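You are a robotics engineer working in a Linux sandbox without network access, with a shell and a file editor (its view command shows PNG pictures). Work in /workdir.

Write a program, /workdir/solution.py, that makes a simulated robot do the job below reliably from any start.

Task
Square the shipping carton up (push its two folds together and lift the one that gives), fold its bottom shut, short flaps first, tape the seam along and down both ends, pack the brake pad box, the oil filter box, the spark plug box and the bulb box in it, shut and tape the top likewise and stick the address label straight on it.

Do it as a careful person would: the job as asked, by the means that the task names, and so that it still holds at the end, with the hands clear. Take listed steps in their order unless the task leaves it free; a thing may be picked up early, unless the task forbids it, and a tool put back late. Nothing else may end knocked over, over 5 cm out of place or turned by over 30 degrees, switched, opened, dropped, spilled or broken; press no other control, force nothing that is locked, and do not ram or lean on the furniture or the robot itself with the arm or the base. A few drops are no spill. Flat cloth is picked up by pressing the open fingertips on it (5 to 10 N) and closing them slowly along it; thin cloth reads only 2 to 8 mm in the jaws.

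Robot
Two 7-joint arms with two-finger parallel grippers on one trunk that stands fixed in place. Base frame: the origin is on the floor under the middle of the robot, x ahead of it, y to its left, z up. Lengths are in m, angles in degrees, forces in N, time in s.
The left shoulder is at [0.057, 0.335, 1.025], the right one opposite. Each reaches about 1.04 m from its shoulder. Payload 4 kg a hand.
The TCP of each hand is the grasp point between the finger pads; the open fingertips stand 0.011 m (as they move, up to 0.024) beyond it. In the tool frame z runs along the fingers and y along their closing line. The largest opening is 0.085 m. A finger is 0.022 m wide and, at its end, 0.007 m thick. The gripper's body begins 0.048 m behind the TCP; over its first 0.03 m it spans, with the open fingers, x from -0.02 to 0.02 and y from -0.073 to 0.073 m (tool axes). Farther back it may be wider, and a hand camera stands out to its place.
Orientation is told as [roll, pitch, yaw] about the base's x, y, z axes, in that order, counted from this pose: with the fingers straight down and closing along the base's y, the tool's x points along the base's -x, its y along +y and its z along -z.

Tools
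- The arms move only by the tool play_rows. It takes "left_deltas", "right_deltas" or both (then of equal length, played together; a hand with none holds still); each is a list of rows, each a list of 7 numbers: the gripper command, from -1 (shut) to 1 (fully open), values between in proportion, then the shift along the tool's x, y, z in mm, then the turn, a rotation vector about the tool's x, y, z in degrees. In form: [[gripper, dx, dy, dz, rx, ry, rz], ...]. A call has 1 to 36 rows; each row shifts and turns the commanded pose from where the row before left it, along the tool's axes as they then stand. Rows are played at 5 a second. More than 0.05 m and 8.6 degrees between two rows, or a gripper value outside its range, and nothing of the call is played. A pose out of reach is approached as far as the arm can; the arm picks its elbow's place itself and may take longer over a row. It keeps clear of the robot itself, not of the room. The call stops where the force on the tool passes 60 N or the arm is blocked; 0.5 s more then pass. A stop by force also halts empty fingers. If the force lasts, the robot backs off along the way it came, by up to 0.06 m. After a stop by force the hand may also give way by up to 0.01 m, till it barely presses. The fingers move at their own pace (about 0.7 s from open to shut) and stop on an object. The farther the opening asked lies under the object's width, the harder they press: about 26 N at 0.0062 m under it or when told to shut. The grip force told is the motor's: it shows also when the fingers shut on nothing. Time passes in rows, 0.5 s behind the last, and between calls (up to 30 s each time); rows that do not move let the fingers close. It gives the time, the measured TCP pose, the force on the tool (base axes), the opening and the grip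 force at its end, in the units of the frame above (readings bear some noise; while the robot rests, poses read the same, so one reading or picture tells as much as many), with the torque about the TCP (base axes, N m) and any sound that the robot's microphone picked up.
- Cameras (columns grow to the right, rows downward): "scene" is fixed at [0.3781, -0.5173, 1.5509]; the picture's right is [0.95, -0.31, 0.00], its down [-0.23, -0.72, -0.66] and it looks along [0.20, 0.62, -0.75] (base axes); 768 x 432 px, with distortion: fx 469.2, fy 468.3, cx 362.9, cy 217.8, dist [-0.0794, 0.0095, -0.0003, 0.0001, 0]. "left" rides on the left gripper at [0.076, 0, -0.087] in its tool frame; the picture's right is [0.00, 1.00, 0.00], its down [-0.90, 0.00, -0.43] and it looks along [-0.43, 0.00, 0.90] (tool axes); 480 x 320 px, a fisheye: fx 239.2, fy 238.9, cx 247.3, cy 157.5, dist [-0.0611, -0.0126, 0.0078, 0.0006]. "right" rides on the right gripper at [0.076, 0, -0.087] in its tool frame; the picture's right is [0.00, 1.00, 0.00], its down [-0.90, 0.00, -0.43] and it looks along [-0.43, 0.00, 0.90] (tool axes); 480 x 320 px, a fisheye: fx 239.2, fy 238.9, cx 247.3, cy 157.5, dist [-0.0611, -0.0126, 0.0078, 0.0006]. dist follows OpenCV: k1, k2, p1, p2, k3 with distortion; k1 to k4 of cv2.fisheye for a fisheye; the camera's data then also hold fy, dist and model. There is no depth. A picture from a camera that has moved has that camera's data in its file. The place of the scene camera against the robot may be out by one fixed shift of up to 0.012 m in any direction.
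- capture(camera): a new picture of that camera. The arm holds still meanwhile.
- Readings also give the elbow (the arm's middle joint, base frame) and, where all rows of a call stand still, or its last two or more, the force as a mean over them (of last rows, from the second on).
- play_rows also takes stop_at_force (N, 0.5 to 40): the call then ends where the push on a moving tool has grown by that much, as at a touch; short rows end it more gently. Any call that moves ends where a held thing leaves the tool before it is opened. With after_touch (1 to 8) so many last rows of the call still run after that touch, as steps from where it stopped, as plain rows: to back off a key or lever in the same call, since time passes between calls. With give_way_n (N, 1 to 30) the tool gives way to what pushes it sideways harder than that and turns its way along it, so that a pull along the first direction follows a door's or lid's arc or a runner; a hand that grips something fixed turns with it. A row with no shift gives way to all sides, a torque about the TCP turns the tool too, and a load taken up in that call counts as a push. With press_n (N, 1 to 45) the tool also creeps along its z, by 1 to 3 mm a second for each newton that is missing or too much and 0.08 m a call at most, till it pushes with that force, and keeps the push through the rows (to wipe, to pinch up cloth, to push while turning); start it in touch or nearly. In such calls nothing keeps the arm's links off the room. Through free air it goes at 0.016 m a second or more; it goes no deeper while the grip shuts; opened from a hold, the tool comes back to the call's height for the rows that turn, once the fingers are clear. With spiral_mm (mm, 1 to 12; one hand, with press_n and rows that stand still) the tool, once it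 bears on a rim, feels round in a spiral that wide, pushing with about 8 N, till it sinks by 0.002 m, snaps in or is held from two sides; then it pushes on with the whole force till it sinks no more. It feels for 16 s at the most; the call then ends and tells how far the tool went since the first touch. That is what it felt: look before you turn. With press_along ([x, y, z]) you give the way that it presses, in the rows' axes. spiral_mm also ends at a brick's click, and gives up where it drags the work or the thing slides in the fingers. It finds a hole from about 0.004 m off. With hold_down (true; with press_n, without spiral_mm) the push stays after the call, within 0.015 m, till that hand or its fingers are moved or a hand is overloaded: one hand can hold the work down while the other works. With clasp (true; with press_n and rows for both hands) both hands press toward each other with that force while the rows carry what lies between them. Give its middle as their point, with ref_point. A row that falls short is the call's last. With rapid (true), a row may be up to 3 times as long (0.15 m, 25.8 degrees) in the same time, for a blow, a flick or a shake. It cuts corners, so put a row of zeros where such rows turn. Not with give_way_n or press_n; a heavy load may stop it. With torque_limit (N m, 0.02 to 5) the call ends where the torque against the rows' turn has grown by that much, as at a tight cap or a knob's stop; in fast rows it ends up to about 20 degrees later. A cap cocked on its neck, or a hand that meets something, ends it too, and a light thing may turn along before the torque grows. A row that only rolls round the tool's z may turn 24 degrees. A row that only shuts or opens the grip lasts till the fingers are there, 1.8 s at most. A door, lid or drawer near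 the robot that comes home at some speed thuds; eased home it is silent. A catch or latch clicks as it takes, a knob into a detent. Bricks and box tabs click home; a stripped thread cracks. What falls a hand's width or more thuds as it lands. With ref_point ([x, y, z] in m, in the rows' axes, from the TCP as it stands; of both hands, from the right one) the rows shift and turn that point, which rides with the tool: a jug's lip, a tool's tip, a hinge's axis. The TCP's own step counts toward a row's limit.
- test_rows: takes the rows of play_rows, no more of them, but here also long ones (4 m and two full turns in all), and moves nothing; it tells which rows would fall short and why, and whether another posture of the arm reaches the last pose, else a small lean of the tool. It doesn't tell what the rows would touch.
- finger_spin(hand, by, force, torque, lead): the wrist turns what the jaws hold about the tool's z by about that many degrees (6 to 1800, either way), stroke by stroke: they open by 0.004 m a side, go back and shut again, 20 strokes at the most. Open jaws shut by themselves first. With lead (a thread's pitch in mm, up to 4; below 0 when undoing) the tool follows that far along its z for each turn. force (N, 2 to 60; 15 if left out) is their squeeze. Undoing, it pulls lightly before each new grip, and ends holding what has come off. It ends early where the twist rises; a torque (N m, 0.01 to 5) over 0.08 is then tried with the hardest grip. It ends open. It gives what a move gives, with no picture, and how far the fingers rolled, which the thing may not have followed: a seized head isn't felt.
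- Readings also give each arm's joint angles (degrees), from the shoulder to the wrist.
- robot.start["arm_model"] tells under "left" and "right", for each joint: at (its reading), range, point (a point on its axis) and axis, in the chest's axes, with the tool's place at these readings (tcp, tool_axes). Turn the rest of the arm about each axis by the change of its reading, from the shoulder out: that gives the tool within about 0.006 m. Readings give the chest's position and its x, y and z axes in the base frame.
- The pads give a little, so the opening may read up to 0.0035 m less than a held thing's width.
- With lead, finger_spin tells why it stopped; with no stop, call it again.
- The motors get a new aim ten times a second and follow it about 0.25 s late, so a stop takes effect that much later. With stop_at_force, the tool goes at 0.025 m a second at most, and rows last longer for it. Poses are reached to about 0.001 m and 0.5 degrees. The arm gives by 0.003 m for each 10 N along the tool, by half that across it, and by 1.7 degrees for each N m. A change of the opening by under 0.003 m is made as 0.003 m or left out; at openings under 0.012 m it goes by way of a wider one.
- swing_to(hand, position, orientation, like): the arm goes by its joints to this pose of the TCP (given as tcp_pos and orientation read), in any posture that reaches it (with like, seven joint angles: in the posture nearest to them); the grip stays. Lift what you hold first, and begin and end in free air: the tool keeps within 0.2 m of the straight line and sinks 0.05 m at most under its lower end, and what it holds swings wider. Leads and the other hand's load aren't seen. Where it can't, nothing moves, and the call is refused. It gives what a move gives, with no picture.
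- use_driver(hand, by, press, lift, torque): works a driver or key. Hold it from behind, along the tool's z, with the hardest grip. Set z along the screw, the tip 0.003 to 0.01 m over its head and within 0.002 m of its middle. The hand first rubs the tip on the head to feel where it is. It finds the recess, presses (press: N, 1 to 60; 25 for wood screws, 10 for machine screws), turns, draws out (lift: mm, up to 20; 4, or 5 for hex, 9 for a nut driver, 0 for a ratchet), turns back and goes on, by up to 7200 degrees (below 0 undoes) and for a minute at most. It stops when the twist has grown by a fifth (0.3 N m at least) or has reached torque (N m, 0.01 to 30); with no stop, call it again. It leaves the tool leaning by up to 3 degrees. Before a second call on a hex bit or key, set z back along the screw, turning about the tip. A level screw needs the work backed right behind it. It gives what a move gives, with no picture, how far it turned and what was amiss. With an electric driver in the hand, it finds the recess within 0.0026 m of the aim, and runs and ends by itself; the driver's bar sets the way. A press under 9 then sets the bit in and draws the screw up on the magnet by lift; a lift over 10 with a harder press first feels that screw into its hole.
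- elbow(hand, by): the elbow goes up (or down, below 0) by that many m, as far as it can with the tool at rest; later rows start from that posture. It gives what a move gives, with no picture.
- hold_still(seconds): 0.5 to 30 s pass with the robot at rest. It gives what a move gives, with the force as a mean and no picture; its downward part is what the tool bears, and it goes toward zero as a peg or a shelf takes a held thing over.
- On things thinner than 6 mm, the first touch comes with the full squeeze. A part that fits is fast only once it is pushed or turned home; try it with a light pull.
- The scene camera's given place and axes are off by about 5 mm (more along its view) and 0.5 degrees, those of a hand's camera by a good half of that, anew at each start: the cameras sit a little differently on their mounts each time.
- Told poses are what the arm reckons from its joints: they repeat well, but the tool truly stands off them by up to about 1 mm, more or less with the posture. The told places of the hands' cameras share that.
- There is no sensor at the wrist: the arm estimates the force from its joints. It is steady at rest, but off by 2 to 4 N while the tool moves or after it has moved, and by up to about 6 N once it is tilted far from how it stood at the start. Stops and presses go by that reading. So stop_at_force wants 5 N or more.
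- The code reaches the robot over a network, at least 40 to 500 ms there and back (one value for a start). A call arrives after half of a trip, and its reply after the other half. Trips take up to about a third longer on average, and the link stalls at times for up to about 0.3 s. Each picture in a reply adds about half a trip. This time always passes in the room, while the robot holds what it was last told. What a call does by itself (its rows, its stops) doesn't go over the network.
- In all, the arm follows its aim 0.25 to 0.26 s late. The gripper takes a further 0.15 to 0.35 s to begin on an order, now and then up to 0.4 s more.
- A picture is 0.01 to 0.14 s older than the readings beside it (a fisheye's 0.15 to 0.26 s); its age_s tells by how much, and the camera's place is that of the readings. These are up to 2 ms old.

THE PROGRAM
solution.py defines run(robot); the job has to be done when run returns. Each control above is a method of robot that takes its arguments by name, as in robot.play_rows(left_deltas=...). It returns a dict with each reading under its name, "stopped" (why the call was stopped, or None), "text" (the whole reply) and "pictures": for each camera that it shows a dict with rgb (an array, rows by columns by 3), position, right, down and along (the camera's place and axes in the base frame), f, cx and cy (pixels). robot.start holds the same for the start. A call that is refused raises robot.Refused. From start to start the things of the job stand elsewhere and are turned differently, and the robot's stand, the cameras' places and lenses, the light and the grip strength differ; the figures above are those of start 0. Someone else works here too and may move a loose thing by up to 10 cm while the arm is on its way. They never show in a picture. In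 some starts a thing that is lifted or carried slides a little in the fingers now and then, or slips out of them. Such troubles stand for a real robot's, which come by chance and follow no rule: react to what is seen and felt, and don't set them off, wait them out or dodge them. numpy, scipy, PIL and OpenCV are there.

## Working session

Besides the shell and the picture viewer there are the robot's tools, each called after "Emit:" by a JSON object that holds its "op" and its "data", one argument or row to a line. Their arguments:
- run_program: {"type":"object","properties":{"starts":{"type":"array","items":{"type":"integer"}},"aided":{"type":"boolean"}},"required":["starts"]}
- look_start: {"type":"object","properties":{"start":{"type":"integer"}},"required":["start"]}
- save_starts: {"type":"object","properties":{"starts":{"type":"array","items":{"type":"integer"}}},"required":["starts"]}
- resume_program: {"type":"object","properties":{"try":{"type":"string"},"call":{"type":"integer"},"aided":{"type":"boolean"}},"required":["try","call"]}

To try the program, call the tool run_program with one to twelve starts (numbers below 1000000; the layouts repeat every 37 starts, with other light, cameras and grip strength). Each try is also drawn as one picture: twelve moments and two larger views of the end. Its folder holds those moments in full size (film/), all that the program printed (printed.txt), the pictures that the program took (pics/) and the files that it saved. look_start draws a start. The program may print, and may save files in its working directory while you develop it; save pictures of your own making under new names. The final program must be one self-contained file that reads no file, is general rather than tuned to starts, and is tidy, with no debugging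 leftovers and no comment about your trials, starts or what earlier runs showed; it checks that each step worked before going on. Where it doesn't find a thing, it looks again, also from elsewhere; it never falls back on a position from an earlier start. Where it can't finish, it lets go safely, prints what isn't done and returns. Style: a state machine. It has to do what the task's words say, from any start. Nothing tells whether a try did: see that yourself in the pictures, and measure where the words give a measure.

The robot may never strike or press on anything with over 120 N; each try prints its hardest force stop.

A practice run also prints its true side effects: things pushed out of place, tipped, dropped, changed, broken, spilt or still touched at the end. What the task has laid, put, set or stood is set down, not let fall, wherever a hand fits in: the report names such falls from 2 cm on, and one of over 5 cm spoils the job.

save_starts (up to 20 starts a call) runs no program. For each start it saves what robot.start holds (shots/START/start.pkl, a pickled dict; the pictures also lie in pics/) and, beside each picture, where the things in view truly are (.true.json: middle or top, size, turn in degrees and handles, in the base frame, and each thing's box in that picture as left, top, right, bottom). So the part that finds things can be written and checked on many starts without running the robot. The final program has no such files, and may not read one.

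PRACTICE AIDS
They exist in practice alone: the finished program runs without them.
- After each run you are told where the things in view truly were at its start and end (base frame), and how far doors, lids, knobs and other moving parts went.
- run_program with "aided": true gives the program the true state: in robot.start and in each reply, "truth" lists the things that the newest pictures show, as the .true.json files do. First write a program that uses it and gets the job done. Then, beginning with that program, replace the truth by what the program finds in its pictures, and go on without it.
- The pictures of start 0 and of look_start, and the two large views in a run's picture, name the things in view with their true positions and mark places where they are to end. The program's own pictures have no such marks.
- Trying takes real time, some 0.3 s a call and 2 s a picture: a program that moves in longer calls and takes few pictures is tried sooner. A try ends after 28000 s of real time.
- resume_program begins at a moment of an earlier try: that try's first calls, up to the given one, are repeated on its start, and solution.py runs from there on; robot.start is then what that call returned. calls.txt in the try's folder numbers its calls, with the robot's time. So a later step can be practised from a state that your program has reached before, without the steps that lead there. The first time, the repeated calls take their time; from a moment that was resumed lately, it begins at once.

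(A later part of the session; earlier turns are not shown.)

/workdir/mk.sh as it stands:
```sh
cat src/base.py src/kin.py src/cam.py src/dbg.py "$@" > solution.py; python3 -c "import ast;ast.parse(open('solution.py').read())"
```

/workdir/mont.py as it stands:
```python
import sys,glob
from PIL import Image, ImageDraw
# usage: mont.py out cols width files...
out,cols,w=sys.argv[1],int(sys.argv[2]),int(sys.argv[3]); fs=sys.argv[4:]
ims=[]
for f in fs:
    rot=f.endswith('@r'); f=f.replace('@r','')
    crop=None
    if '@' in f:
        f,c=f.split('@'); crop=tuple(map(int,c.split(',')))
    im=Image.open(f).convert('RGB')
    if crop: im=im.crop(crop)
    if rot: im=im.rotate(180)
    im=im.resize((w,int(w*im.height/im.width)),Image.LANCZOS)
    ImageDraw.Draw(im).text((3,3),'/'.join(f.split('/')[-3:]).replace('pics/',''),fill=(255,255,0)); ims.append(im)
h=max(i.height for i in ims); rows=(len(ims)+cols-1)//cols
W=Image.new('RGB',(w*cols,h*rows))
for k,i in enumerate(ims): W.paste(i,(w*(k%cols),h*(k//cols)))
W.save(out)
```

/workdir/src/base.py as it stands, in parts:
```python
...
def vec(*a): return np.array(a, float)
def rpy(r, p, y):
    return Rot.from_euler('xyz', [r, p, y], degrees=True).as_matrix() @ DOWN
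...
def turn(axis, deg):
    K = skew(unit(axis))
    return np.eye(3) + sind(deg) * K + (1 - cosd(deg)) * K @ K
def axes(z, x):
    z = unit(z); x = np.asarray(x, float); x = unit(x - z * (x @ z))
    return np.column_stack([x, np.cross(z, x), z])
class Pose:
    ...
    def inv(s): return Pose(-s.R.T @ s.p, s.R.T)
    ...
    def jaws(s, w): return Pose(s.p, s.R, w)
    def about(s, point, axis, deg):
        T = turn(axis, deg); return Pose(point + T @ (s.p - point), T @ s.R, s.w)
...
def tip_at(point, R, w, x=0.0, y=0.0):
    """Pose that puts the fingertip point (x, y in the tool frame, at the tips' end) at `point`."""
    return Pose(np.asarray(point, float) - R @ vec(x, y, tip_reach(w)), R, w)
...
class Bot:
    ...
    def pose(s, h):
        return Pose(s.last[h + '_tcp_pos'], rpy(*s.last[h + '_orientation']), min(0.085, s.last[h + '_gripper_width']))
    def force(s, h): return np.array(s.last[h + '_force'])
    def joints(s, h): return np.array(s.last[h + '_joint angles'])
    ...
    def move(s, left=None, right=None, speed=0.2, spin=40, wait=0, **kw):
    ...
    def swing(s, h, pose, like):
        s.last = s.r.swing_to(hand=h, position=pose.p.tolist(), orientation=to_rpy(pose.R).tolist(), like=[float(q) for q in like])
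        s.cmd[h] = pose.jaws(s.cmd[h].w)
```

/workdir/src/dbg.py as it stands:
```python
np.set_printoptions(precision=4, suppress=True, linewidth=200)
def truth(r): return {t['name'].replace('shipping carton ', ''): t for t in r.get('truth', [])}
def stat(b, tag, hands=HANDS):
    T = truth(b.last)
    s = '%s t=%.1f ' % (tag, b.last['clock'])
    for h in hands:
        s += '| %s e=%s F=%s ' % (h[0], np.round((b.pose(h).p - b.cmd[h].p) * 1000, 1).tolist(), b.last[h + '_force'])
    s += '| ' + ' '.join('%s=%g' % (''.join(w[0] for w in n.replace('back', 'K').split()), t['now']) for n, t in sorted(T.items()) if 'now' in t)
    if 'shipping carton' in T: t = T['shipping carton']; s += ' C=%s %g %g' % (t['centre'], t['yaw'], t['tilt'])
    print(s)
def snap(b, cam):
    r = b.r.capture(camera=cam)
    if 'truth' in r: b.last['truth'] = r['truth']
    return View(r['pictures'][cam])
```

View /workdir/v/a.png

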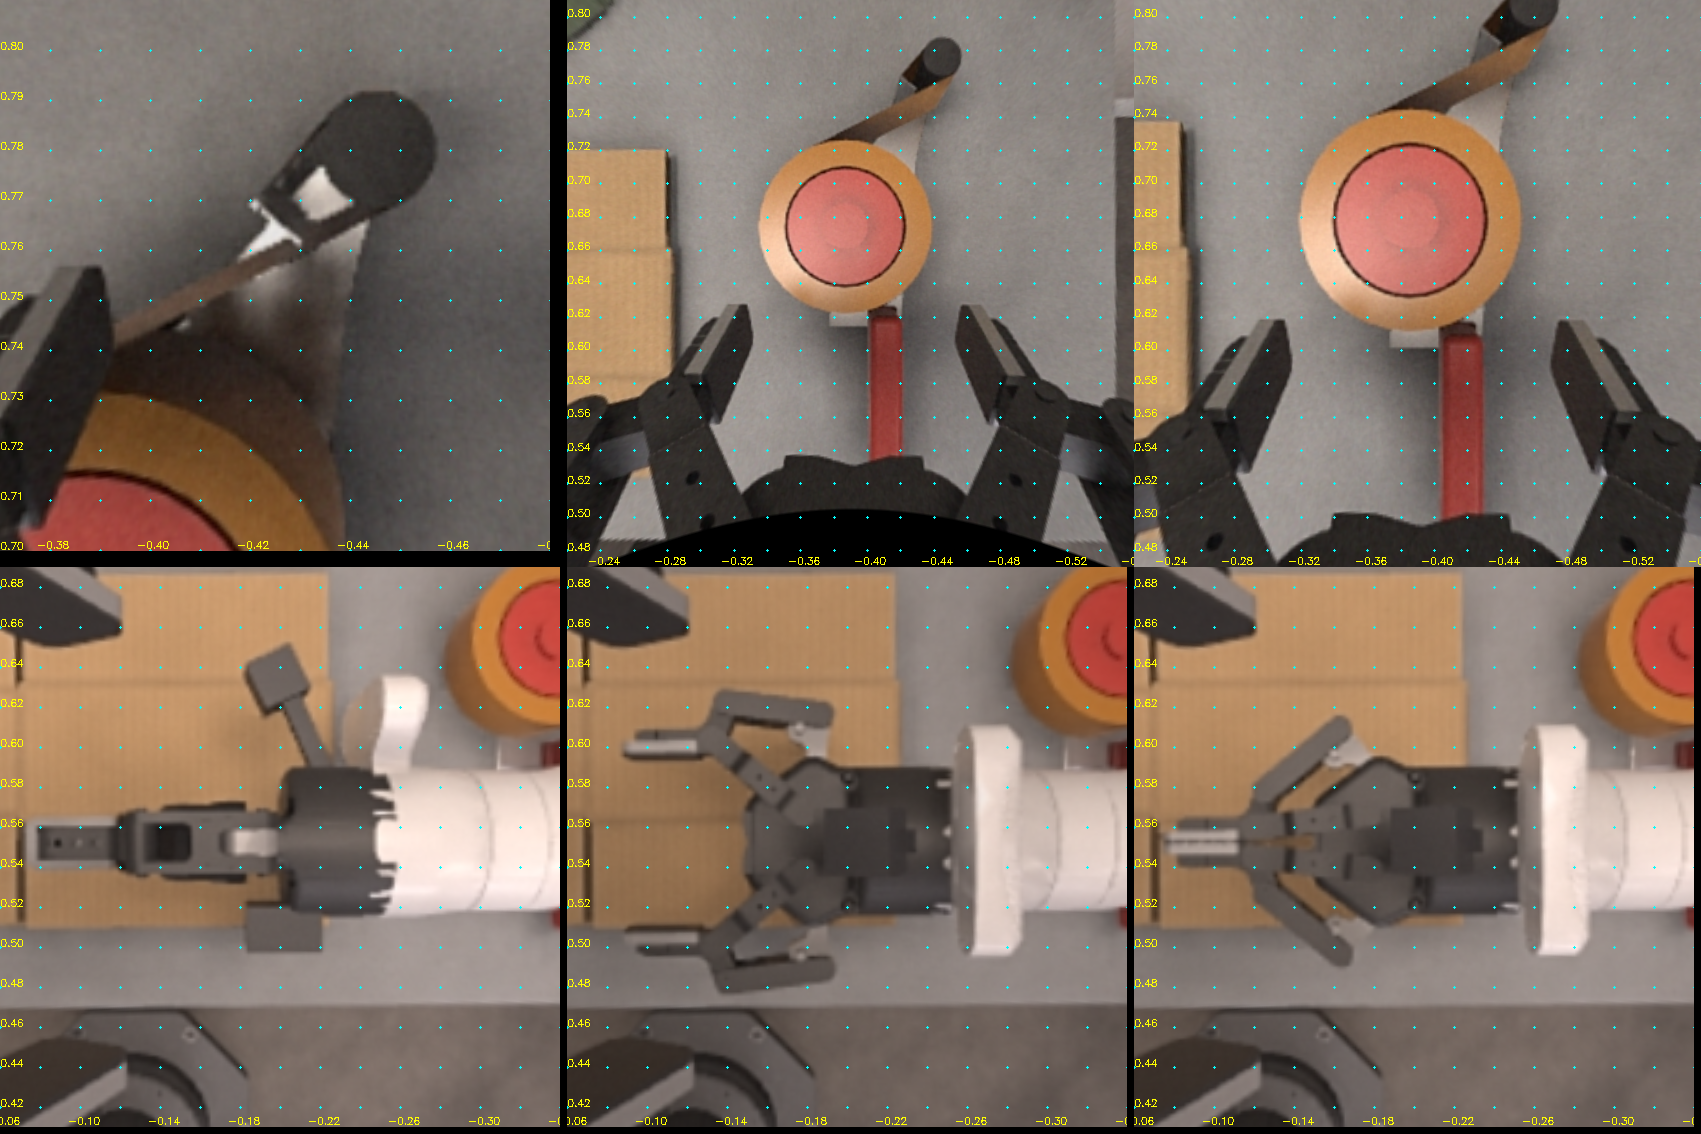

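```bash
cd /workdir; cat > exp/e4.py <<'EOF'
GRASP = Pose([-0.182, 0.0335, 0.0], axes(-Z, X))   # hand in gun frame (origin roller centre)
def gun_true(T):
    t = T['red tape gun']; R = turn(Z, t['yaw'])
    return Pose(vec(*t['handles'][0]) + R @ vec(0.234, -0.0335, 0), R)
def run(robot):
    b = Bot(robot)
    b.swing('right', Pose([0.55, -0.35, 0.98], rpy(0, -15, 180)), [0,20,0,100,0,60,0])
    b.swing('left', Pose([0.55, 0.2, 0.95], rpy(0, 0, 180)), [10,20,0,100,0,60,0])
    snap(b, 'right'); G = gun_true(truth(b.last)); print(G)
    H = G @ GRASP
    b.move(right=[(H + 0.08 * Z).jaws(0.05), H + 0.004 * Z], left=[tip_at([0.57, 0.03, 0.80], rpy(0, 0, 180), 0.085), tip_at([0.57, 0.03, 0.743], rpy(0, 0, 180), 0.085)], speed=0.1)
    b.move(right=b.cmd['right'].jaws(0.0)); stat(b, 'grip')
    hold = G.inv() @ b.cmd['right']
    b.move(right=b.cmd['right'] + 0.15 * Z)
    def gun(p, n):   # n: angle of the upward normal in the gun frame
        return Pose(p, turn(-Y, 180 - n) @ np.column_stack([-Z, X, -Y])) @ hold
    b.move(right=gun([0.66, -0.15, 0.83], 175), wait=4); stat(b, 'above', ['right']); print(b.joints('right'), b.last['right_wrist_torque'])
    snap(b, 'left')
    def rep(tag):
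        T = truth(b.last); g = T.get('red tape gun', {})
        print(tag, b.force('right'), b.last['right_wrist_torque'], (b.pose('right') @ hold.inv()).p, b.last['right_gripper_width'], g.get('centre'), g.get('handles'), [k for k in b.last if 'sound' in k or 'hear' in k])
    rep('above')
    b.move(right=gun([0.66, -0.15, 0.775], 175), wait=3); rep('near')
    b.move(right=gun([0.66, -0.15, 0.759], 175), speed=0.02, wait=3); rep('touch')
    for x in (0.64, 0.60, 0.56, 0.52):
        b.move(right=gun([x, -0.15, 0.759], 175), speed=0.04); rep('x%.2f' % x)
    snap(b, 'left'); snap(b, 'scene')
    for n in (190, 205, 215):
        b.move(right=gun([0.52, -0.15, 0.759], n), spin=15); rep('n%d' % n)
    snap(b, 'left')
    for z in (0.77, 0.79, 0.82):
        b.move(right=gun([0.52, -0.15, z], 215), speed=0.04); rep('z%.2f' % z)
    snap(b, 'left'); snap(b, 'scene')
    print(list(truth(b.last)))
EOF
sh mk.sh exp/e4.py
```

```text
(no output)
```

Emit:
{"op": "run_program", "data": {
  "starts": [1],
  "aided": true
}}

```text
start 1: the program ran to its end; ended at 54 s after 25 calls; force stops 0; side effects: pk carton left is still touched; pk gun is still touched; picture: runs/014_start1/film.png
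truly, at the start (base frame, m): brake pad box middle [0.501, 0.22, 0.755], turned -23.0 degrees; shipping carton inside top [0.53, 0.007, 0.818], turned -89.0 degrees; oil filter box middle [0.523, 0.359, 0.764], turned -110.0 degrees; spark plug box middle [0.612, 0.189, 0.753], turned -41.0 degrees; bulb box middle [0.606, 0.295, 0.759], turned -96.0 degrees; address label middle [0.743, 0.247, 0.815], turned -84.0 degrees; shipping carton back wall middle [0.576, -0.142, 0.751], turned to 178.0 degrees (shut 90.0, open 0.0); shipping carton back bottom flap middle [0.49, -0.144, 0.751], turned to 0.0 degrees (shut 90.0, open 0.0); shipping carton front bottom flap middle [0.486, 0.006, 0.742], turned to 0.0 degrees (shut 90.0, open 0.0); shipping carton left wall middle [0.571, 0.043, 0.748], turned to 2.0 degrees (shut 90.0, open 0.0); shipping carton left bottom flap middle [0.489, 0.041, 0.748], turned to 0.0 degrees (shut 90.0, open 0.0); shipping carton back top flap middle [0.662, -0.14, 0.751], turned to 0.0 degrees (shut 90.0, open 0.0); shipping carton front top flap middle [0.659, 0.01, 0.742], turned to 0.0 degrees (shut 90.0, open 0.0); shipping carton left top flap middle [0.654, 0.045, 0.748], turned to 0.0 degrees (shut 90.0, open 0.0); label feeder middle [0.746, 0.248, 0.777], turned -84.0 degrees
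truly, at the end (base frame, m): brake pad box middle [0.501, 0.22, 0.755], turned -23.0 degrees; shipping carton inside top [0.53, 0.008, 0.818], turned -89.0 degrees; oil filter box middle [0.523, 0.359, 0.764], turned -110.0 degrees; spark plug box middle [0.612, 0.189, 0.753], turned -41.0 degrees; bulb box middle [0.606, 0.295, 0.759], turned -96.0 degrees; address label middle [0.743, 0.247, 0.815], turned -84.0 degrees; shipping carton left wall middle [0.571, 0.044, 0.748], turned to 2.0 degrees (shut 90.0, open 0.0); red tape gun middle [0.637, -0.131, 0.899], turned 138.0 degrees; shipping carton left bottom flap middle [0.488, 0.042, 0.748], turned to 0.0 degrees (shut 90.0, open 0.0); shipping carton left top flap middle [0.653, 0.045, 0.748], turned to 0.0 degrees (shut 90.0, open 0.0); shipping carton front bottom flap middle [0.485, 0.007, 0.742], turned to 0.0 degrees (shut 90.0, open 0.0); shipping carton front top flap middle [0.658, 0.01, 0.742], turned to 0.0 degrees (shut 90.0, open 0.0); shipping carton back wall middle [0.575, -0.141, 0.751], turned to 178.0 degrees (shut 90.0, open 0.0); shipping carton back bottom flap middle [0.488, -0.143, 0.751], turned to 0.5 degrees (shut 90.0, open 0.0); shipping carton back top flap middle [0.661, -0.139, 0.751], turned to 0.0 degrees (shut 90.0, open 0.0); label feeder middle [0.746, 0.248, 0.777], turned -84.0 degrees
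truly, parts that move: shipping carton back wall turns from 90 (shut) to 0 (open) degrees: 178 at the start, 178 to 178 on the way, 178 at the end; shipping carton back bottom flap turns from 90 (shut) to 0 (open) degrees: 0 at the start, 0 to 0.5 on the way, 0.5 at the end; shipping carton front bottom flap turns from 90 (shut) to 0 (open) degrees: 0 at the start, 0 to 0 on the way, 0 at the end; shipping carton left wall turns from 90 (shut) to 0 (open) degrees: 2 at the start, 2 to 2 on the way, 2 at the end; shipping carton left bottom flap turns from 90 (shut) to 0 (open) degrees: 0 at the start, 0 to 0 on the way, 0 at the end; shipping carton back top flap turns from 90 (shut) to 0 (open) degrees: 0 at the start, 0 to 0 on the way, 0 at the end; shipping carton front top flap turns from 90 (shut) to 0 (open) degrees: 0 at the start, 0 to 0 on the way, 0 at the end; shipping carton left top flap turns from 90 (shut) to 0 (open) degrees: 0 at the start, 0 to 0 on the way, 0 at the end
<[0.8252, -0.5282, 0.769] [0.0, 0.0, -18.0]>
grip t=23.1 | l e=[0.9, -4.1, 6.7] F=[-1.4, -1.7, 9.7] | r e=[0.2, 0.2, 0.5] F=[1.6, -1.4, 2.5] | Kbf=0 Ktf=0 Kw=178 fbf=0 ftf=0 lbf=0 ltf=0 lw=2 rw=2
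above t=29.5 | r e=[-0.0, -0.1, -0.2] F=[3.0, 0.0, -7.1] | Kbf=0 Ktf=0 Kw=178 fbf=0 ftf=0 lbf=0 ltf=0 lw=2 rw=2
[-16.8  65.6 -10.4  61.7 -74.9  94.4 -48.3] [-0.08, -0.05, 0.52]
above [ 3.   0.  -7.1] [-0.08, -0.05, 0.52] [ 0.6606 -0.1503  0.8297] 0.0219 [0.699, -0.124, 0.971] [[0.675, -0.182, 1.042]] []
near [ 3.3 -1.4 -5.4] [-0.27, -0.21, 0.64] [ 0.6605 -0.1507  0.7743] 0.0219 [0.698, -0.124, 0.916] [[0.675, -0.182, 0.987]] []
touch [ 2.8 -0.7 -5.6] [-0.25, -0.2, 0.53] [ 0.6604 -0.1503  0.7586] 0.0219 [0.699, -0.123, 0.9] [[0.675, -0.182, 0.971]] []
x0.64 [ 4.5 -0.1 -6.8] [0.02, -0.19, 0.85] [ 0.64   -0.1499  0.7589] 0.0219 [0.678, -0.123, 0.9] [[0.655, -0.182, 0.971]] []
x0.60 [ 3.7 -1.4 -5.8] [0.06, -0.06, 0.78] [ 0.6006 -0.1508  0.7588] 0.0219 [0.639, -0.124, 0.9] [[0.615, -0.182, 0.971]] []
x0.56 [12.4  2.  -4.5] [0.41, -1.09, -0.49] [ 0.5731 -0.1483  0.7602] 0.024 [0.611, -0.128, 0.904] [[0.575, -0.18, 0.975]] []
x0.52 [ 6.1 -2.9  2.6] [0.43, -0.73, 0.14] [ 0.5283 -0.1488  0.7639] 0.0267 [0.573, -0.133, 0.907] [[0.529, -0.175, 0.98]] []
n190 [ 1.8 -0.4 -1.9] [-0.29, 0.15, 0.87] [ 0.5176 -0.1494  0.7602] 0.0219 [0.591, -0.129, 0.882] [[0.59, -0.176, 0.965]] []
n205 [ 2.7 -1.1 -4.5] [0.12, 0.07, 0.65] [ 0.5188 -0.1489  0.7597] 0.0225 [0.621, -0.129, 0.859] [[0.642, -0.175, 0.939]] []
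n215 [ 3.1 -0.9  0.8] [0.18, 0.08, 0.73] [ 0.5195 -0.1481  0.7626] 0.0219 [0.637, -0.128, 0.843] [[0.671, -0.175, 0.918]] []
z0.77 [ 3.5  0.1 -7.3] [-0.02, -0.31, 0.55] [ 0.5204 -0.1509  0.7686] 0.0219 [0.637, -0.13, 0.849] [[0.671, -0.175, 0.926]] []
z0.79 [ 4.7 -0.7 -5.9] [-0.06, -0.23, 0.66] [ 0.5204 -0.1499  0.7902] 0.0219 [0.638, -0.131, 0.87] [[0.672, -0.173, 0.949]] []
z0.82 [ 3.2  0.  -7.5] [0.2, -0.34, 0.47] [ 0.5197 -0.1499  0.8193] 0.0219 [0.637, -0.131, 0.899] [[0.671, -0.173, 0.978]] []
['brake pad box', 'inside', 'oil filter box', 'spark plug box', 'bulb box', 'address label', 'left wall', 'red tape gun', 'left bottom flap', 'left top flap', 'front bottom flap', 'front top flap', 'back wall', 'back bottom flap', 'back top flap', 'right wall']
```

```bash
cd /workdir; P=runs/014_start1/pics; python3 mont.py v/a.png 3 620 $(ls $P/*.png | tail -6)
```

```text
(no output)
```

View /workdir/v/a.png

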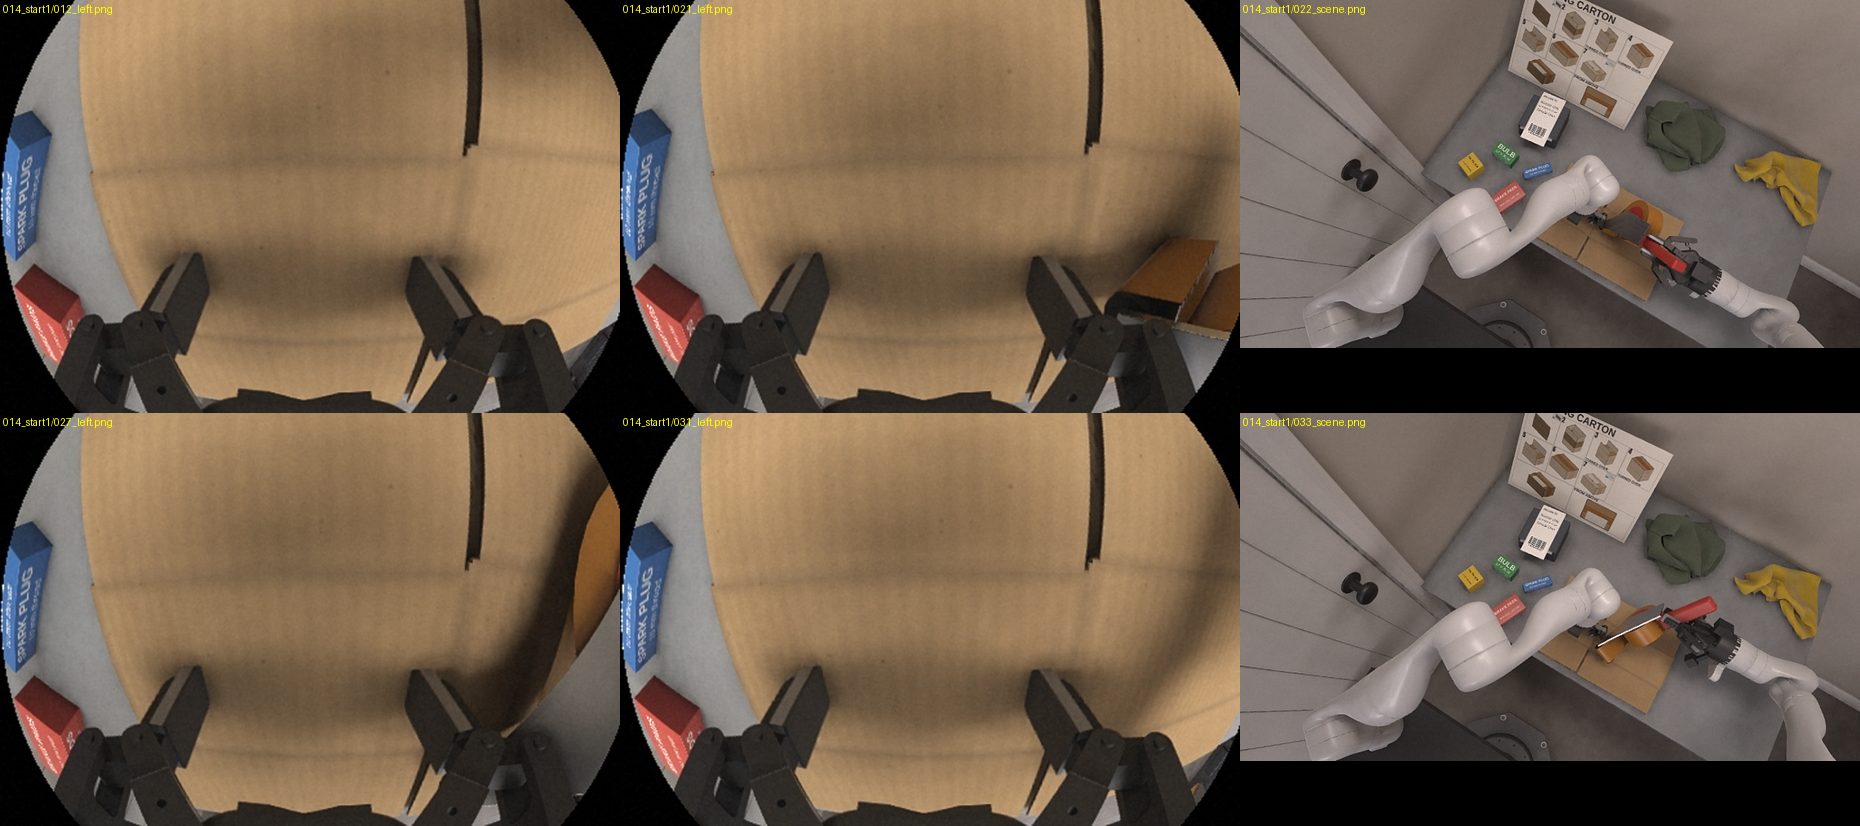

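```bash
cd /workdir; cat > exp/e4.py <<'EOF'
GRASP = Pose([-0.182, 0.0335, 0.0], axes(-Z, X))   # hand in gun frame (origin roller centre)
def gun_true(T):
    t = T['red tape gun']; R = turn(Z, t['yaw'])
    return Pose(vec(*t['handles'][0]) + R @ vec(0.234, -0.0335, 0), R)
def run(robot):
    b = Bot(robot)
    b.swing('right', Pose([0.55, -0.35, 0.98], rpy(0, -15, 180)), [0,20,0,100,0,60,0])
    snap(b, 'right'); G = gun_true(truth(b.last))
    H = G @ GRASP
    b.move(right=[(H + 0.08 * Z).jaws(0.05), H + 0.004 * Z], speed=0.1)
    b.move(right=b.cmd['right'].jaws(0.0))
    hold = G.inv() @ b.cmd['right']
    def rep(tag):
        g = truth(b.last)['red tape gun']; I = (b.pose('right') @ hold.inv()).inv()
        c, h = I @ g['centre'], I @ g['handles'][0]
        print(tag, 'droop %.1f' % np.degrees(np.arctan2(h[2] - c[2], c[0] - h[0])), np.round(h * 1000), b.last['right_gripper_width'], b.last['right_grasp_force'])
    rep('grip')
    b.move(right=b.cmd['right'] + 0.02 * Z, speed=0.03); rep('lift')
    b.last = robot.hold_still(seconds=3); rep('hold')
    b.move(right=b.cmd['right'] + 0.08 * Z, speed=0.06); rep('lift')
    b.move(right=b.cmd['right'].about(b.cmd['right'].p, G.R[:, 0], 75) + vec(-0.05, 0.15, 0.05), spin=30); rep('roll')
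    b.move(right=Pose([0.6, -0.15, 0.83], np.column_stack([-Z, X, -Y])) @ hold); rep('up')
EOF
sh mk.sh exp/e4.py
```

```text
(no output)
```

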